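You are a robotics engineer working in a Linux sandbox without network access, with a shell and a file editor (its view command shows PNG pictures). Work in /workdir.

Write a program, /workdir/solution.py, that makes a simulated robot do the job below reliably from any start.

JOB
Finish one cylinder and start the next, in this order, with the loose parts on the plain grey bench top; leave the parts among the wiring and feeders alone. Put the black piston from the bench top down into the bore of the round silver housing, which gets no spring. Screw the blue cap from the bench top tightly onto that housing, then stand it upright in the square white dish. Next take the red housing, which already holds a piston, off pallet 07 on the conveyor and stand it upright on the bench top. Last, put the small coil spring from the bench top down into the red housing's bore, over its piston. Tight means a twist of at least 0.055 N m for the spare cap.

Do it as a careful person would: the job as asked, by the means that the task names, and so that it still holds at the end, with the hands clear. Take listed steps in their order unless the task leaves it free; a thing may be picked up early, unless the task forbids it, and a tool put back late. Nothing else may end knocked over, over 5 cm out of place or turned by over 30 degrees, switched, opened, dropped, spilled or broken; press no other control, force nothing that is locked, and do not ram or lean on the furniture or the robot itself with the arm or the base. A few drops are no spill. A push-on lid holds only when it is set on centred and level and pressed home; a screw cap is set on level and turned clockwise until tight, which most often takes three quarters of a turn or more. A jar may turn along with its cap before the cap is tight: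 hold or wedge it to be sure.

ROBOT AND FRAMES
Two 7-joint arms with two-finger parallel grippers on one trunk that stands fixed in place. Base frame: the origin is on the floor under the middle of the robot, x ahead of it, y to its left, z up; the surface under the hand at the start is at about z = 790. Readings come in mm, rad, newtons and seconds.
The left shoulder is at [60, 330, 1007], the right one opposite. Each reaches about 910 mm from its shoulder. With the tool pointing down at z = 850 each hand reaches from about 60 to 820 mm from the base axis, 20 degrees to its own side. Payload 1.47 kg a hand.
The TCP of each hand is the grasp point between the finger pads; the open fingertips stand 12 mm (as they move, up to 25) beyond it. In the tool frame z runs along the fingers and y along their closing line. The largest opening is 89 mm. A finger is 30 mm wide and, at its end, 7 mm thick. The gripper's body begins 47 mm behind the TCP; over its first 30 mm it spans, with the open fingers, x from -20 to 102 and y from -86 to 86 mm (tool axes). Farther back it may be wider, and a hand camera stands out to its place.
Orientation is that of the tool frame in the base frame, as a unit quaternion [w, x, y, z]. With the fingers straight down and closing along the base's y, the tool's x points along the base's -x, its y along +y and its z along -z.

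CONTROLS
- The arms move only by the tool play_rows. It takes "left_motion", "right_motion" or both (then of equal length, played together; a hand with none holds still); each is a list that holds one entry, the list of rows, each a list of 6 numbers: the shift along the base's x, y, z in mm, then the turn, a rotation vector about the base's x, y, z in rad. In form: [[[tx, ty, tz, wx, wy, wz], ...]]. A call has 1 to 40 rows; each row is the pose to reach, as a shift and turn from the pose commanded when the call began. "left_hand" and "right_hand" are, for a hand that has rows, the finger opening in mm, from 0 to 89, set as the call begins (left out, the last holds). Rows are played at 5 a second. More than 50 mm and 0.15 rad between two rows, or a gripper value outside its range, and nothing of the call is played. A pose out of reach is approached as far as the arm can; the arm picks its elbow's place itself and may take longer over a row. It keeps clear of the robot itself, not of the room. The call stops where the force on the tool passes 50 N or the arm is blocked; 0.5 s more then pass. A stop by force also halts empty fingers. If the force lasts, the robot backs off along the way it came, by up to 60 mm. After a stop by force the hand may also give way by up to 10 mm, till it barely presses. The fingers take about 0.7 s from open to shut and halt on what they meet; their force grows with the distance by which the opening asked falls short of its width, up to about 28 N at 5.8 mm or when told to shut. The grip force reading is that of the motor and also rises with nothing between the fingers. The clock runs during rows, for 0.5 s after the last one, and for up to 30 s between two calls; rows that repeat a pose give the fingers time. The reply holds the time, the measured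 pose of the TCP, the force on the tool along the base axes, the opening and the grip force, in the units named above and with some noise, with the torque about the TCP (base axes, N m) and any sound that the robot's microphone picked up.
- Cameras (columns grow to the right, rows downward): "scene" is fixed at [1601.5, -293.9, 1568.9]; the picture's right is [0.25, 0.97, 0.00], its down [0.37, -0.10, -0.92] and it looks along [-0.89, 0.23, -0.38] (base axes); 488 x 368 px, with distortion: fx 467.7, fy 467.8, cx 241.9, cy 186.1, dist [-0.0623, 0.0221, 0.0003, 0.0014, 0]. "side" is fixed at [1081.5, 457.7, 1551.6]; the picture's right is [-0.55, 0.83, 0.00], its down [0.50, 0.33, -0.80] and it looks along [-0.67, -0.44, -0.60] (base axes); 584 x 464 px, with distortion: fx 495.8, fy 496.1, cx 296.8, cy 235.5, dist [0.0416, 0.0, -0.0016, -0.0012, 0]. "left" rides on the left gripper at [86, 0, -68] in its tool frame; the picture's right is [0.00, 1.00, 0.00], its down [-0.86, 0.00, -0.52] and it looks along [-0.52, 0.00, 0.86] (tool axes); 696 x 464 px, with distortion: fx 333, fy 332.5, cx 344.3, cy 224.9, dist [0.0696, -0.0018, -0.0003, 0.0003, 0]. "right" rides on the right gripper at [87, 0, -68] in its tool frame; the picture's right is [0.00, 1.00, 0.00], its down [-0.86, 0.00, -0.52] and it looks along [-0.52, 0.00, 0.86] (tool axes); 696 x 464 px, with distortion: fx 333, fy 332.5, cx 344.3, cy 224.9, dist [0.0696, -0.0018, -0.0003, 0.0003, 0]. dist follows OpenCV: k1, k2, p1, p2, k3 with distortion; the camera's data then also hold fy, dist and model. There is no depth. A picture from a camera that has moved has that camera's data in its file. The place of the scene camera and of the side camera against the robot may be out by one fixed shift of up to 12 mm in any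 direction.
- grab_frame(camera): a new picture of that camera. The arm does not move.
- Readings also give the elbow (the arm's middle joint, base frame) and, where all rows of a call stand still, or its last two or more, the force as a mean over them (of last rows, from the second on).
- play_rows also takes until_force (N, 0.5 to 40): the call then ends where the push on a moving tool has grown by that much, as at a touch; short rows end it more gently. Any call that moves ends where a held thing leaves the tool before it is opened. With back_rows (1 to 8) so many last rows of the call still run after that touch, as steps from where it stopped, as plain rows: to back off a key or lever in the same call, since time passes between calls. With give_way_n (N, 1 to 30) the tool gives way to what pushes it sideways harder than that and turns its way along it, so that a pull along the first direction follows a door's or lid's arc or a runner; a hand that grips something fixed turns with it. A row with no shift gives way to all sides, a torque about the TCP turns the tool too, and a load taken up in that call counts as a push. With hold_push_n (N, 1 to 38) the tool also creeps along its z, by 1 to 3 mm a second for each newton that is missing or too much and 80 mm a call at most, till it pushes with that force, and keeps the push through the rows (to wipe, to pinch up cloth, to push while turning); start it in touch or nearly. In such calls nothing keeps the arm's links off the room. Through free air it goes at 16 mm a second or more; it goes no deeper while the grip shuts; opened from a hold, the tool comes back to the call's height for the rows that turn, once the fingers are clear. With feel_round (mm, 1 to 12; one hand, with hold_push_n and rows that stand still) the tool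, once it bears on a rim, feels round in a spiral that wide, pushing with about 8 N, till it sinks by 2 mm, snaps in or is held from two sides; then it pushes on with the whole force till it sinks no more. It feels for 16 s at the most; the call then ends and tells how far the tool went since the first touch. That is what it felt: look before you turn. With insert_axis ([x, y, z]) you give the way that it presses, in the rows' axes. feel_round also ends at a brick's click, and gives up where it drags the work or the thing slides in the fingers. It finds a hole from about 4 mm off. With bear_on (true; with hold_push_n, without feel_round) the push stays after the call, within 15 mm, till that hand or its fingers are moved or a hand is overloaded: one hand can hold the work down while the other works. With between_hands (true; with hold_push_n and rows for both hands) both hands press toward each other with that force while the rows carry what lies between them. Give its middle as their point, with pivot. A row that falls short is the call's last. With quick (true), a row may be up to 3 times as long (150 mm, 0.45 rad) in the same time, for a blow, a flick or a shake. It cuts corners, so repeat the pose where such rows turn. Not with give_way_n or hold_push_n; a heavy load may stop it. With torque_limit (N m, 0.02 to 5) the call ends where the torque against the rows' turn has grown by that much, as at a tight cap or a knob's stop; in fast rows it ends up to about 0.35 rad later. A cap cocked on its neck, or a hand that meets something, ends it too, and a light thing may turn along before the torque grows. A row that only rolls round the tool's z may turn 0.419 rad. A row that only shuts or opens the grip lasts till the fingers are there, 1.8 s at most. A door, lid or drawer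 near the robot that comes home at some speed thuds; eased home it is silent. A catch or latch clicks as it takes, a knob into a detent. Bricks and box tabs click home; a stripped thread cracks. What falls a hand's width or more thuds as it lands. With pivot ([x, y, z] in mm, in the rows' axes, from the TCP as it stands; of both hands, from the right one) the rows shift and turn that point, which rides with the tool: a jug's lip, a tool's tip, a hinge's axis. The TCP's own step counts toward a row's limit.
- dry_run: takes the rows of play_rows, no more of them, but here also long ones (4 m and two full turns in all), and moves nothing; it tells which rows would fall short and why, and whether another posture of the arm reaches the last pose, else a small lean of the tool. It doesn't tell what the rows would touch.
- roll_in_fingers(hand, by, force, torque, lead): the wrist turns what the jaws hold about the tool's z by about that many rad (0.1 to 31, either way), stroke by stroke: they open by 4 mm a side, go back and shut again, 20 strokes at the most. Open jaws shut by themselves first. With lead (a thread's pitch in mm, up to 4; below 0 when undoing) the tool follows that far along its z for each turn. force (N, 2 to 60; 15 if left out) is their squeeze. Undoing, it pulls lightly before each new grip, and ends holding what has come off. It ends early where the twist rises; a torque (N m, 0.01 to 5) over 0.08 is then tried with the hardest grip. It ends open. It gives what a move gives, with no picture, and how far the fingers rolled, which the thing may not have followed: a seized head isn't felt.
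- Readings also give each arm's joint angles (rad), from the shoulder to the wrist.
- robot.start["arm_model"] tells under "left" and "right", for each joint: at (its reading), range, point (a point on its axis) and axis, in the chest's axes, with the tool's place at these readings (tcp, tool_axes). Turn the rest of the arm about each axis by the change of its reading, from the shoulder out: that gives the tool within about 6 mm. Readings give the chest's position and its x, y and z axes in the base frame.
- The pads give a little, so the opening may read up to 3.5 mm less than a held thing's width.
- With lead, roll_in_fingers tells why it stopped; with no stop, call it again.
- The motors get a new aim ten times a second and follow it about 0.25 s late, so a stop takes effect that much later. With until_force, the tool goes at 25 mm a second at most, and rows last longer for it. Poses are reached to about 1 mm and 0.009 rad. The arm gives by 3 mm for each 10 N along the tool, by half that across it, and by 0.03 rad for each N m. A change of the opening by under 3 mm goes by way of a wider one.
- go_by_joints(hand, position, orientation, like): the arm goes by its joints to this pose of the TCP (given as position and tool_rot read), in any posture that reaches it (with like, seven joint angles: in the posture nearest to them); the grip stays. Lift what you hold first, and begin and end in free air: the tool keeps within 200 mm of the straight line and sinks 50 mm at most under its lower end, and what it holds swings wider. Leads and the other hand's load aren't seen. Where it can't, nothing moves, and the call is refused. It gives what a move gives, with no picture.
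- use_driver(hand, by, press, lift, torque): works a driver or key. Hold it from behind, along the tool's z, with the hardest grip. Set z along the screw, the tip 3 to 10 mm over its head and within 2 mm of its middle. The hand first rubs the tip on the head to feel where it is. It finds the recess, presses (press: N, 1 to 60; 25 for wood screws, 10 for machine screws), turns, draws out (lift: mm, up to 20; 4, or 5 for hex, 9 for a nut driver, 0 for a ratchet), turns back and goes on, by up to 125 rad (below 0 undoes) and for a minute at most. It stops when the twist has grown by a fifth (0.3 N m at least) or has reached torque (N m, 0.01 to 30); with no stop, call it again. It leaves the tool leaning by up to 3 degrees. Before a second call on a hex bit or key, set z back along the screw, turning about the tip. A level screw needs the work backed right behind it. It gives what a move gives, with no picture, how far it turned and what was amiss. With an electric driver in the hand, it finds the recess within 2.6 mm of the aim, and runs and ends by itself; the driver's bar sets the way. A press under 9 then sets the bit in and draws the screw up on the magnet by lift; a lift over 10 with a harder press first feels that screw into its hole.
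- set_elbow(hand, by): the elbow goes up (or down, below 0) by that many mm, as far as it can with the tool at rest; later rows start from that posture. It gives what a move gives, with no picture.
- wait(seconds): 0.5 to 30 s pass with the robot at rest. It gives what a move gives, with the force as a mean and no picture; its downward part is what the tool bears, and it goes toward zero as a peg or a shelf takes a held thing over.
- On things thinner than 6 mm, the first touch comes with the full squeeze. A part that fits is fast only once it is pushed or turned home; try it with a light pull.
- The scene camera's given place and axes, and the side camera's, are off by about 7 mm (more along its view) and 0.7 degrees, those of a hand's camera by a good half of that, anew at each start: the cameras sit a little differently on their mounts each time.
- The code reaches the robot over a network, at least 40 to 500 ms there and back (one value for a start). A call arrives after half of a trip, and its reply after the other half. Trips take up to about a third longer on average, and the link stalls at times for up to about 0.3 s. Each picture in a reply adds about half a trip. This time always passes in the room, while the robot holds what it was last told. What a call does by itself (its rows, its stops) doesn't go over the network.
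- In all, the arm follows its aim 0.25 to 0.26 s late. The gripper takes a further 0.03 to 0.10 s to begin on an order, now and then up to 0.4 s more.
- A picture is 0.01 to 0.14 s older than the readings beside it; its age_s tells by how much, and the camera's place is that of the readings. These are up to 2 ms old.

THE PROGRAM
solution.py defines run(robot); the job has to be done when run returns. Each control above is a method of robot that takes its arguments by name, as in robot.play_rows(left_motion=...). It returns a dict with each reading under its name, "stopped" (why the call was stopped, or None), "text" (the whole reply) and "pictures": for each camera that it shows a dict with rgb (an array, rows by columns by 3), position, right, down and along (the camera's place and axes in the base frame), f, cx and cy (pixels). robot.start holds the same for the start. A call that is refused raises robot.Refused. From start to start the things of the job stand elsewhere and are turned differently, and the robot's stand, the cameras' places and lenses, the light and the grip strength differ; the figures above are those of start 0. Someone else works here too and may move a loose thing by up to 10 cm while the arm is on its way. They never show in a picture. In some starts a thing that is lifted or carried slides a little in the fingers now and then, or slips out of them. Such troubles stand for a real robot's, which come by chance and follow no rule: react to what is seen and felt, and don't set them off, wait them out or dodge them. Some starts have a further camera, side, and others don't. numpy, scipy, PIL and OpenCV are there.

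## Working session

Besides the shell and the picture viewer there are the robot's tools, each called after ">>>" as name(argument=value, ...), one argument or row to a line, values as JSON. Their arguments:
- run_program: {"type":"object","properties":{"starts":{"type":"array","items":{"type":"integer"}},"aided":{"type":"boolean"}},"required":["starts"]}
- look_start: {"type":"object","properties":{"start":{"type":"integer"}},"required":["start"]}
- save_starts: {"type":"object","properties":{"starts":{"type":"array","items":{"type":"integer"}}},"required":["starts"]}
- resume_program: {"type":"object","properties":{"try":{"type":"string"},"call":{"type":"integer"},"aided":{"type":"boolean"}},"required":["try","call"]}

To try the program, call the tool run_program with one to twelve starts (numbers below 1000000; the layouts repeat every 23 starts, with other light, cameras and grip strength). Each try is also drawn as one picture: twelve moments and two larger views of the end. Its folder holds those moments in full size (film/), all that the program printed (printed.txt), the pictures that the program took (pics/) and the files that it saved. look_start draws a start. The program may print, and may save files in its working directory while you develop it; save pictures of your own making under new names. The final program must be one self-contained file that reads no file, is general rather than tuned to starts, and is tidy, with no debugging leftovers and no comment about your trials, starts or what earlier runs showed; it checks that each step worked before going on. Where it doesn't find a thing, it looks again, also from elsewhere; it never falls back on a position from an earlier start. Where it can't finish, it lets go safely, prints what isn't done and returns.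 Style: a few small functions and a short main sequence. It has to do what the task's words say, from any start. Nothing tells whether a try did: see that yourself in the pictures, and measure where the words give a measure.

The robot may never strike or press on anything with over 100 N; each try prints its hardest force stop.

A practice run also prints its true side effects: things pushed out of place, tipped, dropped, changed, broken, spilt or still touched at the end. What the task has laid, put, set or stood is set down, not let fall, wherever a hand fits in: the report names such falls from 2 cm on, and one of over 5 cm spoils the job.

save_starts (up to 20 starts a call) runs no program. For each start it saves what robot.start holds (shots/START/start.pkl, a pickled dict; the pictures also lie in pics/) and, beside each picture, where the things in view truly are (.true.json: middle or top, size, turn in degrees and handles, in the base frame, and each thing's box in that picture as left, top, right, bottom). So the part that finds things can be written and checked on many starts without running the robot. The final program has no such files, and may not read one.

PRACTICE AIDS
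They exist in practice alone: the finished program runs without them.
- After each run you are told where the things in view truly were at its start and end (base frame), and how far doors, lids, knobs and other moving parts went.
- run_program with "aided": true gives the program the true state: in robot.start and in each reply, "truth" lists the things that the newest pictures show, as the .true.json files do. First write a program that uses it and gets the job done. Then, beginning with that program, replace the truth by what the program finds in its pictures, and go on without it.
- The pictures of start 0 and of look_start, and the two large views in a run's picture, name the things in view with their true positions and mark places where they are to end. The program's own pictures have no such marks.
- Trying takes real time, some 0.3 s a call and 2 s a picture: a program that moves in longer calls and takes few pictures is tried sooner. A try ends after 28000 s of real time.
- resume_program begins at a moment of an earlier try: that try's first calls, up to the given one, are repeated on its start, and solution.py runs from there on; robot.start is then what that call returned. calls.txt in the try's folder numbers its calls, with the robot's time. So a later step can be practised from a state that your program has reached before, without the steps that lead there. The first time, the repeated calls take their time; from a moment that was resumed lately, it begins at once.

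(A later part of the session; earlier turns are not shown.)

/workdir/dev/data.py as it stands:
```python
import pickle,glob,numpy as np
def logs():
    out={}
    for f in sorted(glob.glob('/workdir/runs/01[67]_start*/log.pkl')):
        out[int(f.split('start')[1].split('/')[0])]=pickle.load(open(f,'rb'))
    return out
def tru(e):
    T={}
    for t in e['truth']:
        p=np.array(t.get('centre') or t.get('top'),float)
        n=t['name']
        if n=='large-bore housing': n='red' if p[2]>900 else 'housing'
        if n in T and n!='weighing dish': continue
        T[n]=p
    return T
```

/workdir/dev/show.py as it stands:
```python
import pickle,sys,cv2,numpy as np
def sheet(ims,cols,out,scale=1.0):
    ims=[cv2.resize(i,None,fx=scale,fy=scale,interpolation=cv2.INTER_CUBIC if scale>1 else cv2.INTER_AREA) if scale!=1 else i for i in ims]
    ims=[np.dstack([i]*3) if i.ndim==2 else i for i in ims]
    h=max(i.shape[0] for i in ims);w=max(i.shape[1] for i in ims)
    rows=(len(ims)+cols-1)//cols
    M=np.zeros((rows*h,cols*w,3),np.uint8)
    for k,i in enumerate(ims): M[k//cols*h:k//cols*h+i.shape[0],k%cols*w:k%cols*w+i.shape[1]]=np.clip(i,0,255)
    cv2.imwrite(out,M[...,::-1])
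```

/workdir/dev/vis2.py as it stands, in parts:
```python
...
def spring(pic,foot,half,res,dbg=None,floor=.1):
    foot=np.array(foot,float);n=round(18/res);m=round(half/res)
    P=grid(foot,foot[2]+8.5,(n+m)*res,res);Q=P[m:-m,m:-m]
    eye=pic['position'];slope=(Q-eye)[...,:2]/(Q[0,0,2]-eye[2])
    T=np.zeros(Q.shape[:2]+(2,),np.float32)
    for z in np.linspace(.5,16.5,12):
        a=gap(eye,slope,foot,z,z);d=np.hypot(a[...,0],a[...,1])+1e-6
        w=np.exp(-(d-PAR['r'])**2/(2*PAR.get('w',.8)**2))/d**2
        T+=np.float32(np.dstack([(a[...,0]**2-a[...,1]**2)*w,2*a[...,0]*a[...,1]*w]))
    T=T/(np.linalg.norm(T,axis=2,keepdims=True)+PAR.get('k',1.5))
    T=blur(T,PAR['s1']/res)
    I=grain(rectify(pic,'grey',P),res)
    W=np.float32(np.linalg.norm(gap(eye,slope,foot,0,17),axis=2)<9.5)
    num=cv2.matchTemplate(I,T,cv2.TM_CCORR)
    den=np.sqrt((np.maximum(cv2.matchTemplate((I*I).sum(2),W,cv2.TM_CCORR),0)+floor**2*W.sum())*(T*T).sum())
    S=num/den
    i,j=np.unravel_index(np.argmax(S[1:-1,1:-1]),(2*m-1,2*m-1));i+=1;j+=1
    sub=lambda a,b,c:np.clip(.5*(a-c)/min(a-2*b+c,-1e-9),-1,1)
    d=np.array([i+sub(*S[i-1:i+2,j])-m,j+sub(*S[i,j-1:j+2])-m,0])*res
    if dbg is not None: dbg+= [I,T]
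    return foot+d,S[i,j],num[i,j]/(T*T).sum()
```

```bash
cd /workdir; cat > dev/see.py <<'E'
import cv2
import numpy as np
from scipy.optimize import least_squares
from scipy.spatial.transform import Rotation

RINGS = [(-.3, 20, 0, 25), (1, 20, 25, 25), (-1, 17.75, 25, 25), (1, 12, 25, 25), (-.7, 10.5, 25, 25)]
LOOKS = {
    'piston': ('grey', 4, [(-1, 9.8, 0, 3.5), (-1, 4.2, 0, 24)]),
    'housing': ('grey', 25, RINGS),
    'cap': ('blue', 8, [(1, 19.8, 5.5, 8), (0, 4.5, 5, 5)]),
    'dish': ('grey', 10, [(1, 40, 10, 10), (-1, 37, 10, 10), (.7, 36, 3, 3)]),
    'spring': ('grey', 8, [(1, 7, 0, 17)]),
}
def blur(a, s): return cv2.GaussianBlur(a, (0, 0), s)

class View:
    def __init__(self, pic, mount=np.zeros(6)):
        self.pic = pic
        self.lens = np.array([[pic['f'], 0, pic['cx']], [0, pic['fy'], pic['cy']], [0, 0, 1]])
        self.remount(mount)
        rgb = pic['rgb'].astype(np.float32)
        r, g, b = np.moveaxis((rgb / 128) ** 2.2, 2, 0)
        grey = rgb.mean(2)
        self.channels = {'grey': grey / np.median(grey[:250]), 'blue': (b - (r + g) / 2) / (r + g + b + .03),
                         'red': (r - (b + g) / 2) / (r + g + b + .03)}
    def remount(self, mount):
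        axes = Rotation.from_matrix(np.array([self.pic[k] for k in ('right', 'down', 'along')]).T)
        self.eye = self.pic['position'] + axes.apply(mount[:3])
        self.axes = (axes * Rotation.from_rotvec(mount[3:])).as_matrix()
    def project(self, points):
        x, y, z = np.moveaxis((points - self.eye) @ self.axes, -1, 0)
        x, y = x / np.maximum(z, 1), y / np.maximum(z, 1)
        k1, k2, p1, p2, k3 = self.pic['dist']
        r = np.minimum(x * x + y * y, 4)
        s = 1 + r * (k1 + r * (k2 + r * k3))
        u = x * s + 2 * p1 * x * y + p2 * (r + 2 * x * x)
        v = y * s + 2 * p2 * x * y + p1 * (r + 2 * y * y)
        return np.float32(self.lens[0, 0] * u + self.lens[0, 2]), np.float32(self.lens[1, 1] * v + self.lens[1, 2])
    def sample(self, channel, points):
        return cv2.remap(self.channels[channel], *self.project(points), cv2.INTER_CUBIC, borderMode=cv2.BORDER_REPLICATE)
    def shows(self, points, margin=8):
        u, v = self.project(points)
        return (u > margin) & (u < self.pic['rgb'].shape[1] - margin) & (v > margin) & (v < 280)

def grid(centre, cells, res):
    t = np.arange(-cells, cells + 1) * res
    x, y = np.meshgrid(t, t, indexing='ij')
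    return np.stack([x, y, 0 * x], -1) + centre

def miss(eye, rays, foot, z0, z1):
    slope = rays[..., :2] / rays[..., 2:]
    a = eye[:2] + slope * (foot[2] + z0 - eye[2]) - foot[:2]
    t = np.clip(-(a * slope).sum(-1) / ((slope ** 2).sum(-1) + 1e-9), 0, z1 - z0)
    return a + slope * t[..., None]

def edges(image, res):
    s = max(res, .6)
    return blur(image, s / res) - blur(image, 3 * s / res)
P=dict(eps=.06,s0=.2,s1=.8,w=.8,k=.7,fl=.1)
def directions(image, res):
    gx, gy = np.gradient(blur(image, max(P['s0'] / res,.5)), res)
    return blur(np.dstack([gx * gx - gy * gy, 2 * gx * gy]) / (gx * gx + gy * gy + (P['eps']*min(1,.5/res)) ** 2)[..., None], P['s1'] / res)

def template(kind, view, foot, res, turn=0):
    _, level, layers = LOOKS[kind]
    rays = grid(foot + [0, 0, level], round((layers[0][1] * 1.4 + 12) / res), res) - view.eye
    if kind == 'spring':
        out = 0
        for z in np.linspace(.5, 16.5, 12):
            x, y = np.moveaxis(miss(view.eye, rays, foot, z, z), -1, 0)
            r = np.hypot(x, y) + 1e-6
            out = out + np.dstack([x * x - y * y, 2 * x * y]) * (np.exp(-((r - 6.5) / P['w']) ** 2/2) / r ** 2)[..., None]
        out = blur(np.float32(out / (np.linalg.norm(out, axis=2, keepdims=True) + P['k'])), P['s1'] / res)
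        return out, np.float32(np.linalg.norm(miss(view.eye, rays, foot, 0, 17), axis=2) < 9.5)
    out = np.zeros(rays.shape[:2], np.float32)
    for shade, radius, z0, z1 in layers:
        a = miss(view.eye, rays, foot, z0, z1)
        a = (a[..., 0] + 1j * a[..., 1]) * np.exp(1j * turn)
        r = np.maximum(abs(a.real), abs(a.imag)) if kind == 'dish' else abs(a)
        out += np.clip((radius - r) / res + .5, 0, 1) * (shade - out)
    out = edges(out, res)
    window = np.float32(blur(abs(out), 1 / res) > .08 * abs(out).max())
    return out * window, window

def match(view, kind, foot, span, res):
    channel, level, _ = LOOKS[kind]
    n = round(span / res)
    shapes = [template(kind, view, foot, res, t) for t in (np.radians(np.arange(0, 90, 5)) if kind == 'dish' else [0])]
    image = view.sample(channel, grid(foot + [0, 0, level], n + len(shapes[0][0]) // 2, res))
    image = directions(image, res) if kind == 'spring' else edges(image, res)
    power = (np.atleast_3d(image) ** 2).sum(2)
    floor = (P['fl'] if kind == 'spring' else .01) ** 2
    score = np.max([cv2.matchTemplate(image, t, cv2.TM_CCORR) /
                    np.sqrt((t ** 2).sum() * cv2.matchTemplate(power + floor, w, cv2.TM_CCORR)) for t, w in shapes], 0)
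    score *= view.shows(grid(foot + [0, 0, level], n, res))
    i, j = np.array(np.unravel_index(score[1:-1, 1:-1].argmax(), (2 * n - 1,) * 2)) + 1
    step = [np.clip((a - c) / min(2 * (a - 2 * b + c), -1e-9), -1, 1) for a, b, c in (score[i - 1:i + 2, j], score[i, j - 1:j + 2])]
    return foot + res * np.array([i - n + step[0], j - n + step[1], 0]), float(score[i, j])

def clutter(view, foot, span):
    grey = view.sample('grey', grid(foot + [0, 0, 4], span, 1.))
    return abs(blur(grey, 1) - blur(grey, 2.5))

def plain(view, foot, radius):
    n = int(radius + 50)
    pts = grid(foot, n, 1.)
    ring = (abs(np.linalg.norm(pts - foot, axis=2) - radius - 32) < 18) & view.shows(pts, 0)
    return (blur(clutter(view, foot, n), 3)[ring] < .012).mean()

def search(view, kind, bench):
    out = []
    res = 1.5 if kind == 'dish' else .8
    for x in np.arange(-5, 6) * 70 + view.eye[0]:
        for y in np.arange(-5, 6) * 70 + view.eye[1]:
            foot = np.array([x, y, bench])
            if view.shows(grid(foot, 1, 30)).any():
                out.append(match(view, kind, foot, 38, res))
    return out
E
cat > dev/t6.py <<'E'
import sys;sys.path.insert(0,'/workdir/dev')
from data import *;from see import *
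import pickle,time
cv2.setNumThreads(1);np.set_printoptions(precision=2,suppress=True,linewidth=200)
L=logs();C=pickle.load(open('/workdir/dev/cal.pkl','rb'))
names=dict(spring='coil spring',piston='large piston',housing='housing',cap='spare cap',dish='weighing dish')
for kind in sys.argv[1:]:
  t=time.time()
  for k in L:
    c=[];T={}
    for e in L[k][:4]:
        T.update(tru(e));v=View(e['pic'],C[k,e['hand']])
        c+=[(s,f,v) for f,s in search(v,kind,790)]
    c.sort(key=lambda x:-x[0]);keep=[]
    for s,f,v in c[:60]:
        if all(np.linalg.norm(f-q[1])>15 for q in keep): keep.append((s,f,plain(v,f,LOOKS[kind][2][0][1]*(1.4 if kind=='dish' else 1))))
    o=''
    for s,f,pl in keep[:6]:
        n=[m for m in T if np.linalg.norm(T[m][:2]-f[:2])<12]
        o+=' | %s %.2f p%.2f'%(('**' if names[kind] in n else n[0][:5]) if n else '%d,%d'%tuple(f[:2]),s,pl)
    print(kind,k,o)
  print((time.time()-t)/10)
E
export OMP_NUM_THREADS=1; python3 dev/t6.py spring piston housing > /tmp/a & python3 dev/t6.py cap dish >/tmp/b; wait; cat /tmp/a /tmp/b
```

```text
spring 1  | small 0.55 p1.00 | spare 0.54 p0.90 | large 0.52 p0.99 | 316,60 0.51 p0.84 | 546,60 0.50 p1.00 | housi 0.49 p0.85
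spring 17  | spare 0.61 p0.82 | large 0.56 p0.90 | 269,261 0.54 p0.79 | small 0.54 p0.84 | housi 0.53 p0.83 | 268,60 0.51 p0.80
spring 8  | large 0.60 p0.64 | spare 0.60 p0.86 | housi 0.59 p0.84 | ** 0.58 p0.83 | small 0.57 p1.00 | 268,-38 0.54 p0.80
spring 11  | ** 0.58 p0.87 | small 0.57 p1.00 | spare 0.56 p0.89 | 498,60 0.56 p1.00 | 269,60 0.55 p0.81 | large 0.53 p0.81
spring 20  | small 0.73 p0.78 | housi 0.66 p0.80 | large 0.62 p0.96 | ** 0.61 p1.00 | 448,212 0.54 p0.88 | 449,11 0.53 p1.00
spring 3  | large 0.63 p1.00 | 546,211 0.59 p0.83 | ** 0.55 p0.96 | small 0.53 p0.99 | spare 0.51 p0.81 | 624,-27 0.50 p0.71
spring 33  | ** 0.65 p0.98 | housi 0.64 p0.85 | small 0.57 p0.90 | spare 0.56 p0.83 | 268,211 0.55 p0.76 | 268,11 0.54 p0.80
spring 4  | ** 0.78 p0.97 | large 0.58 p1.00 | 449,60 0.58 p0.97 | 449,261 0.56 p0.91 | spare 0.55 p0.86 | 220,260 0.55 p0.82
spring 45  | large 0.65 p0.83 | ** 0.63 p0.90 | spare 0.54 p0.85 | 316,11 0.51 p0.75 | small 0.51 p0.95 | 371,-7 0.47 p0.77
spring 5  | ** 0.72 p0.94 | large 0.56 p0.98 | spare 0.51 p0.88 | 375,10 0.50 p0.78 | small 0.49 p1.00 | 546,212 0.47 p0.84
5.008672046661377
piston 1  | ** 0.90 p1.00 | 598,141 0.51 p0.90 | 252,-128 0.42 p0.58 | 263,-249 0.42 p0.54 | 251,69 0.40 p0.59 | 271,-7 0.40 p0.60
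piston 17  | ** 0.90 p0.86 | housi 0.53 p0.89 | 421,-125 0.43 p0.69 | 665,-525 0.42 p0.68 | 668,-3 0.42 p0.23 | 222,-435 0.40 p0.69
piston 8  | ** 0.94 p0.66 | 669,-107 0.41 p0.22 | housi 0.39 p0.88 | coil  0.39 p0.82 | small 0.39 p0.98 | 680,-215 0.38 p0.55
piston 11  | ** 0.91 p0.81 | 666,-526 0.41 p0.73 | 399,17 0.41 p0.89 | 222,-158 0.37 p0.83 | 223,279 0.37 p0.73 | coil  0.37 p0.82
piston 20  | ** 0.96 p0.94 | housi 0.54 p0.86 | coil  0.50 p1.00 | 618,-574 0.39 p0.43 | 617,-55 0.39 p0.16 | 468,-163 0.39 p0.75
piston 3  | ** 0.93 p1.00 | 655,-463 0.43 p0.79 | 251,-144 0.41 p0.56 | 442,-29 0.41 p0.91 | 252,88 0.41 p0.58 | 262,43 0.39 p0.68
piston 33  | ** 0.90 p0.96 | housi 0.63 p0.87 | 222,-484 0.44 p0.74 | 670,-103 0.41 p0.37 | coil  0.41 p0.98 | 667,-575 0.40 p0.67
piston 4  | ** 0.88 p0.96 | coil  0.46 p0.97 | 618,-2 0.44 p0.20 | housi 0.42 p0.93 | 582,11 0.41 p0.56 | 360,37 0.41 p0.89
piston 45  | ** 0.95 p0.84 | 271,-26 0.42 p0.57 | 250,-145 0.41 p0.58 | 440,-28 0.41 p0.87 | 250,-268 0.39 p0.54 | 251,54 0.38 p0.57
piston 5  | ** 0.75 p0.98 | 376,-6 0.45 p0.81 | 271,-26 0.43 p0.58 | 263,-265 0.43 p0.56 | 251,-144 0.42 p0.60 | 379,17 0.41 p0.84
1.4604644060134888
housing 1  | ** 0.77 p0.98 | 438,18 0.34 p0.94 | 649,-37 0.28 p0.50 | 649,-19 0.27 p0.55 | 256,99 0.27 p0.70 | 651,-240 0.26 p0.75
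housing 17  | ** 0.78 p0.97 | 391,19 0.34 p0.85 | 627,468 0.26 p0.51 | spare 0.25 p1.00 | 394,-170 0.24 p0.78 | 400,-128 0.24 p0.52
housing 8  | ** 0.79 p0.92 | spare 0.32 p0.98 | 617,392 0.29 p0.78 | 643,154 0.27 p0.66 | 658,-147 0.26 p0.35 | 578,-333 0.25 p0.45
housing 11  | ** 0.75 p0.71 | 389,18 0.32 p0.96 | 628,467 0.27 p0.58 | 650,436 0.24 p0.56 | 645,24 0.24 p0.56 | 621,269 0.24 p0.66
housing 20  | ** 0.77 p0.92 | spare 0.33 p0.98 | 566,409 0.31 p0.60 | 648,-55 0.29 p0.15 | 639,-123 0.27 p0.41 | 646,-533 0.26 p0.55
housing 3  | ** 0.77 p0.86 | 438,-27 0.35 p0.94 | 257,60 0.28 p0.72 | 650,-139 0.26 p0.76 | 257,89 0.26 p0.69 | 484,-350 0.25 p0.60
housing 33  | ** 0.76 p0.87 | spare 0.35 p0.93 | 618,454 0.34 p0.76 | coil  0.29 p0.82 | 573,90 0.25 p0.39 | 601,-214 0.24 p0.76
housing 4  | ** 0.79 p1.00 | 343,20 0.34 p0.96 | 648,-43 0.26 p0.31 | 202,-89 0.25 p0.45 | 221,-58 0.24 p0.67 | 649,-93 0.23 p0.47
housing 45  | ** 0.76 p0.90 | 438,-28 0.33 p0.77 | 649,-187 0.26 p0.71 | 255,57 0.26 p0.70 | large 0.25 p0.84 | 649,-251 0.25 p0.73
housing 5  | ** 0.78 p0.92 | 438,-14 0.33 p0.80 | 257,57 0.31 p0.72 | 257,93 0.31 p0.68 | spare 0.29 p0.97 | 652,-204 0.27 p0.80
4.95194935798645
cap 1  | ** 0.94 p1.00 | 253,-363 0.21 p0.66 | 254,-483 0.21 p0.70 | 599,142 0.20 p0.99 | 230,-175 0.19 p0.43 | 251,-110 0.19 p0.62
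cap 17  | ** 0.87 p1.00 | 642,22 0.19 p0.55 | 678,66 0.18 p0.28 | 234,-389 0.17 p0.76 | 191,-391 0.17 p0.59 | 233,-302 0.17 p0.82
cap 8  | ** 0.95 p1.00 | 640,-85 0.22 p0.54 | 662,441 0.20 p0.58 | 203,-370 0.20 p0.71 | 662,179 0.18 p0.68 | 627,472 0.18 p0.74
cap 11  | ** 0.96 p1.00 | housi 0.20 p0.72 | 191,-386 0.17 p0.57 | 201,-311 0.17 p0.65 | 655,22 0.17 p0.50 | 423,38 0.16 p0.94
cap 20  | ** 0.94 p1.00 | 665,-170 0.27 p0.42 | 651,208 0.26 p0.34 | 650,-85 0.25 p0.25 | 672,122 0.24 p0.47 | 676,-14 0.22 p0.15
cap 3  | ** 0.94 p1.00 | 253,-487 0.22 p0.67 | 233,-383 0.20 p0.53 | 624,-7 0.19 p0.81 | 275,-368 0.19 p0.60 | 217,-310 0.18 p0.46
cap 33  | ** 0.95 p0.86 | 230,-410 0.23 p0.73 | 467,37 0.22 p0.88 | 229,-381 0.20 p0.79 | 639,-32 0.20 p0.57 | 657,458 0.19 p0.56
cap 4  | ** 0.90 p0.97 | 666,-110 0.26 p0.36 | 679,69 0.24 p0.31 | 671,175 0.23 p0.51 | 675,-87 0.22 p0.19 | 678,151 0.21 p0.42
cap 45  | ** 0.96 p0.88 | 378,-4 0.23 p0.85 | 377,-28 0.19 p0.87 | 250,-120 0.19 p0.61 | 207,-372 0.19 p0.48 | 216,-314 0.19 p0.44
cap 5  | ** 0.95 p0.99 | 276,-366 0.21 p0.62 | 377,-7 0.20 p0.87 | 244,-414 0.19 p0.58 | 253,-474 0.19 p0.67 | 253,-120 0.18 p0.62
5.074596381187439
dish 1  | 659,75 0.72 p0.56 | ** 0.72 p0.84 | 659,203 0.67 p0.71 | 638,75 0.63 p0.57 | 659,229 0.63 p0.71 | 637,205 0.60 p0.67
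dish 17  | ** 0.83 p0.95 | 590,98 0.67 p0.72 | 659,259 0.66 p0.73 | 590,144 0.61 p0.74 | 659,-305 0.60 p0.70 | 591,249 0.58 p0.56
dish 8  | 657,160 0.67 p0.84 | 589,134 0.66 p0.72 | 589,-7 0.64 p0.70 | 589,-31 0.60 p0.72 | ** 0.60 p0.83 | 658,-349 0.58 p0.54
dish 11  | ** 0.73 p0.94 | 659,258 0.68 p0.73 | 590,75 0.66 p0.71 | 590,152 0.62 p0.64 | 658,-304 0.61 p0.77 | 659,-394 0.59 p0.80
dish 20  | 541,77 0.67 p0.74 | 608,210 0.67 p0.66 | 540,28 0.63 p0.68 | 540,182 0.62 p0.62 | ** 0.59 p0.81 | 610,-298 0.56 p0.56
dish 3  | ** 0.77 p1.00 | 659,104 0.68 p0.97 | 638,75 0.67 p0.86 | 659,209 0.67 p0.75 | 659,38 0.65 p0.73 | 638,157 0.63 p0.90
dish 33  | ** 0.82 p0.66 | 658,210 0.70 p0.78 | 590,183 0.63 p0.55 | 659,-304 0.59 p0.71 | 659,-355 0.58 p0.73 | 659,-441 0.57 p0.78
dish 4  | ** 0.70 p0.97 | 563,76 0.64 p0.64 | 542,91 0.63 p0.70 | 610,259 0.63 p0.62 | 563,181 0.59 p0.72 | 609,-306 0.58 p0.59
dish 45  | ** 0.82 p0.87 | 657,61 0.69 p0.84 | 657,25 0.66 p0.85 | 657,148 0.65 p0.91 | 636,181 0.63 p0.79 | 636,133 0.62 p0.86
dish 5  | ** 0.77 p0.92 | 658,60 0.68 p0.71 | 543,-90 0.66 p0.85 | 658,41 0.65 p0.71 | 659,182 0.64 p0.88 | 637,133 0.64 p0.94
44.291893935203554
```

```bash
cd /workdir; cat > dev/t7.py <<'E'
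import sys;sys.path.insert(0,'/workdir/dev')
from data import *;from see import *
from show import sheet
import pickle
L=logs();C=pickle.load(open('/workdir/dev/cal.pkl','rb'))
k=20 # bench centre 430,-400?
print(tru(L[k][4])['spare cap'])
V=[View(e['pic'],C[k,e['hand']]) for e in L[k][:4]]
c=tru(L[k][4])['spare cap'];bx,by=c[0]+30,c[1]-380
t=np.meshgrid(np.arange(bx+140,bx+340,1.),np.arange(by-150,by+650,1.),indexing='ij')
zs=np.arange(780,920,2.);cost=[]
for z in zs:
    P_=np.stack([t[0],t[1],0*t[0]+z],-1)
    a,b=[v.sample('grey',P_) for v in (V[1],V[3])]
    a=a-blur(a,5);b=b-blur(b,5)
    cost.append(blur(a*b,4)/np.sqrt((blur(a*a,4)+1e-4)*(blur(b*b,4)+1e-4)))
cost=np.array(cost);Z=zs[cost.argmax(0)]-790;ok=cost.max(0)>.75
col=cv2.applyColorMap(np.uint8(np.clip(Z/120*255,0,255)),cv2.COLORMAP_JET)[...,::-1]*ok[...,None]
g=V[3].sample('grey',np.stack([t[0],t[1],0*t[0]+825],-1))*120
g2=V[1].sample('grey',np.stack([t[0],t[1],0*t[0]+855],-1))*120
sheet([g,g2,col],1,'/workdir/v/a.png',1.8)
for x in range(40,200,10): print(x-50,[int(np.percentile(Z[x:x+10,y:y+50][ok[x:x+10,y:y+50]],85)) if ok[x:x+10,y:y+50].sum()>60 else None for y in range(200,750,50)])
E
python3 dev/t7.py
```

```text
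[350. -20. 794.]
-10 [46, 44, 46, 48, 46, 44, 68, 70, 60, 62, 76]
0 [26, 28, 28, 30, 30, 30, 60, 50, 42, 46, 62]
10 [10, 10, 12, 10, 10, 10, 48, 42, 32, 42, 88]
20 [-8, 54, 72, 66, -6, 32, 66, 28, 26, 36, 76]
30 [42, 48, 62, 62, None, None, 66, 16, 18, 22, 62]
40 [30, 34, 50, 50, 62, 62, 58, 6, 4, 10, 44]
50 [18, 24, 38, 36, 62, 76, 50, 38, 10, 48, 30]
60 [6, 24, 28, 24, 62, 74, 40, 36, 37, 54, 24]
70 [4, 14, 54, 32, 51, 58, 23, 36, 68, 56, 30]
80 [0, 54, 44, 30, None, None, 19, 36, 62, 128, 14]
90 [-8, 60, 40, None, None, 44, 10, 36, 124, 124, None]
100 [None, 44, 78, None, 26, 32, 26, 26, 122, 114, 112]
110 [22, 46, 76, None, 22, 24, 24, 82, 115, 106, 108]
120 [22, 52, 102, 100, 4, 12, 14, 82, 106, 48, 102]
130 [18, 52, 96, 94, 92, 16, 10, None, 98, 98, 90]
140 [46, 110, 88, 102, 92, 16, 6, None, 90, 90, 82]
```

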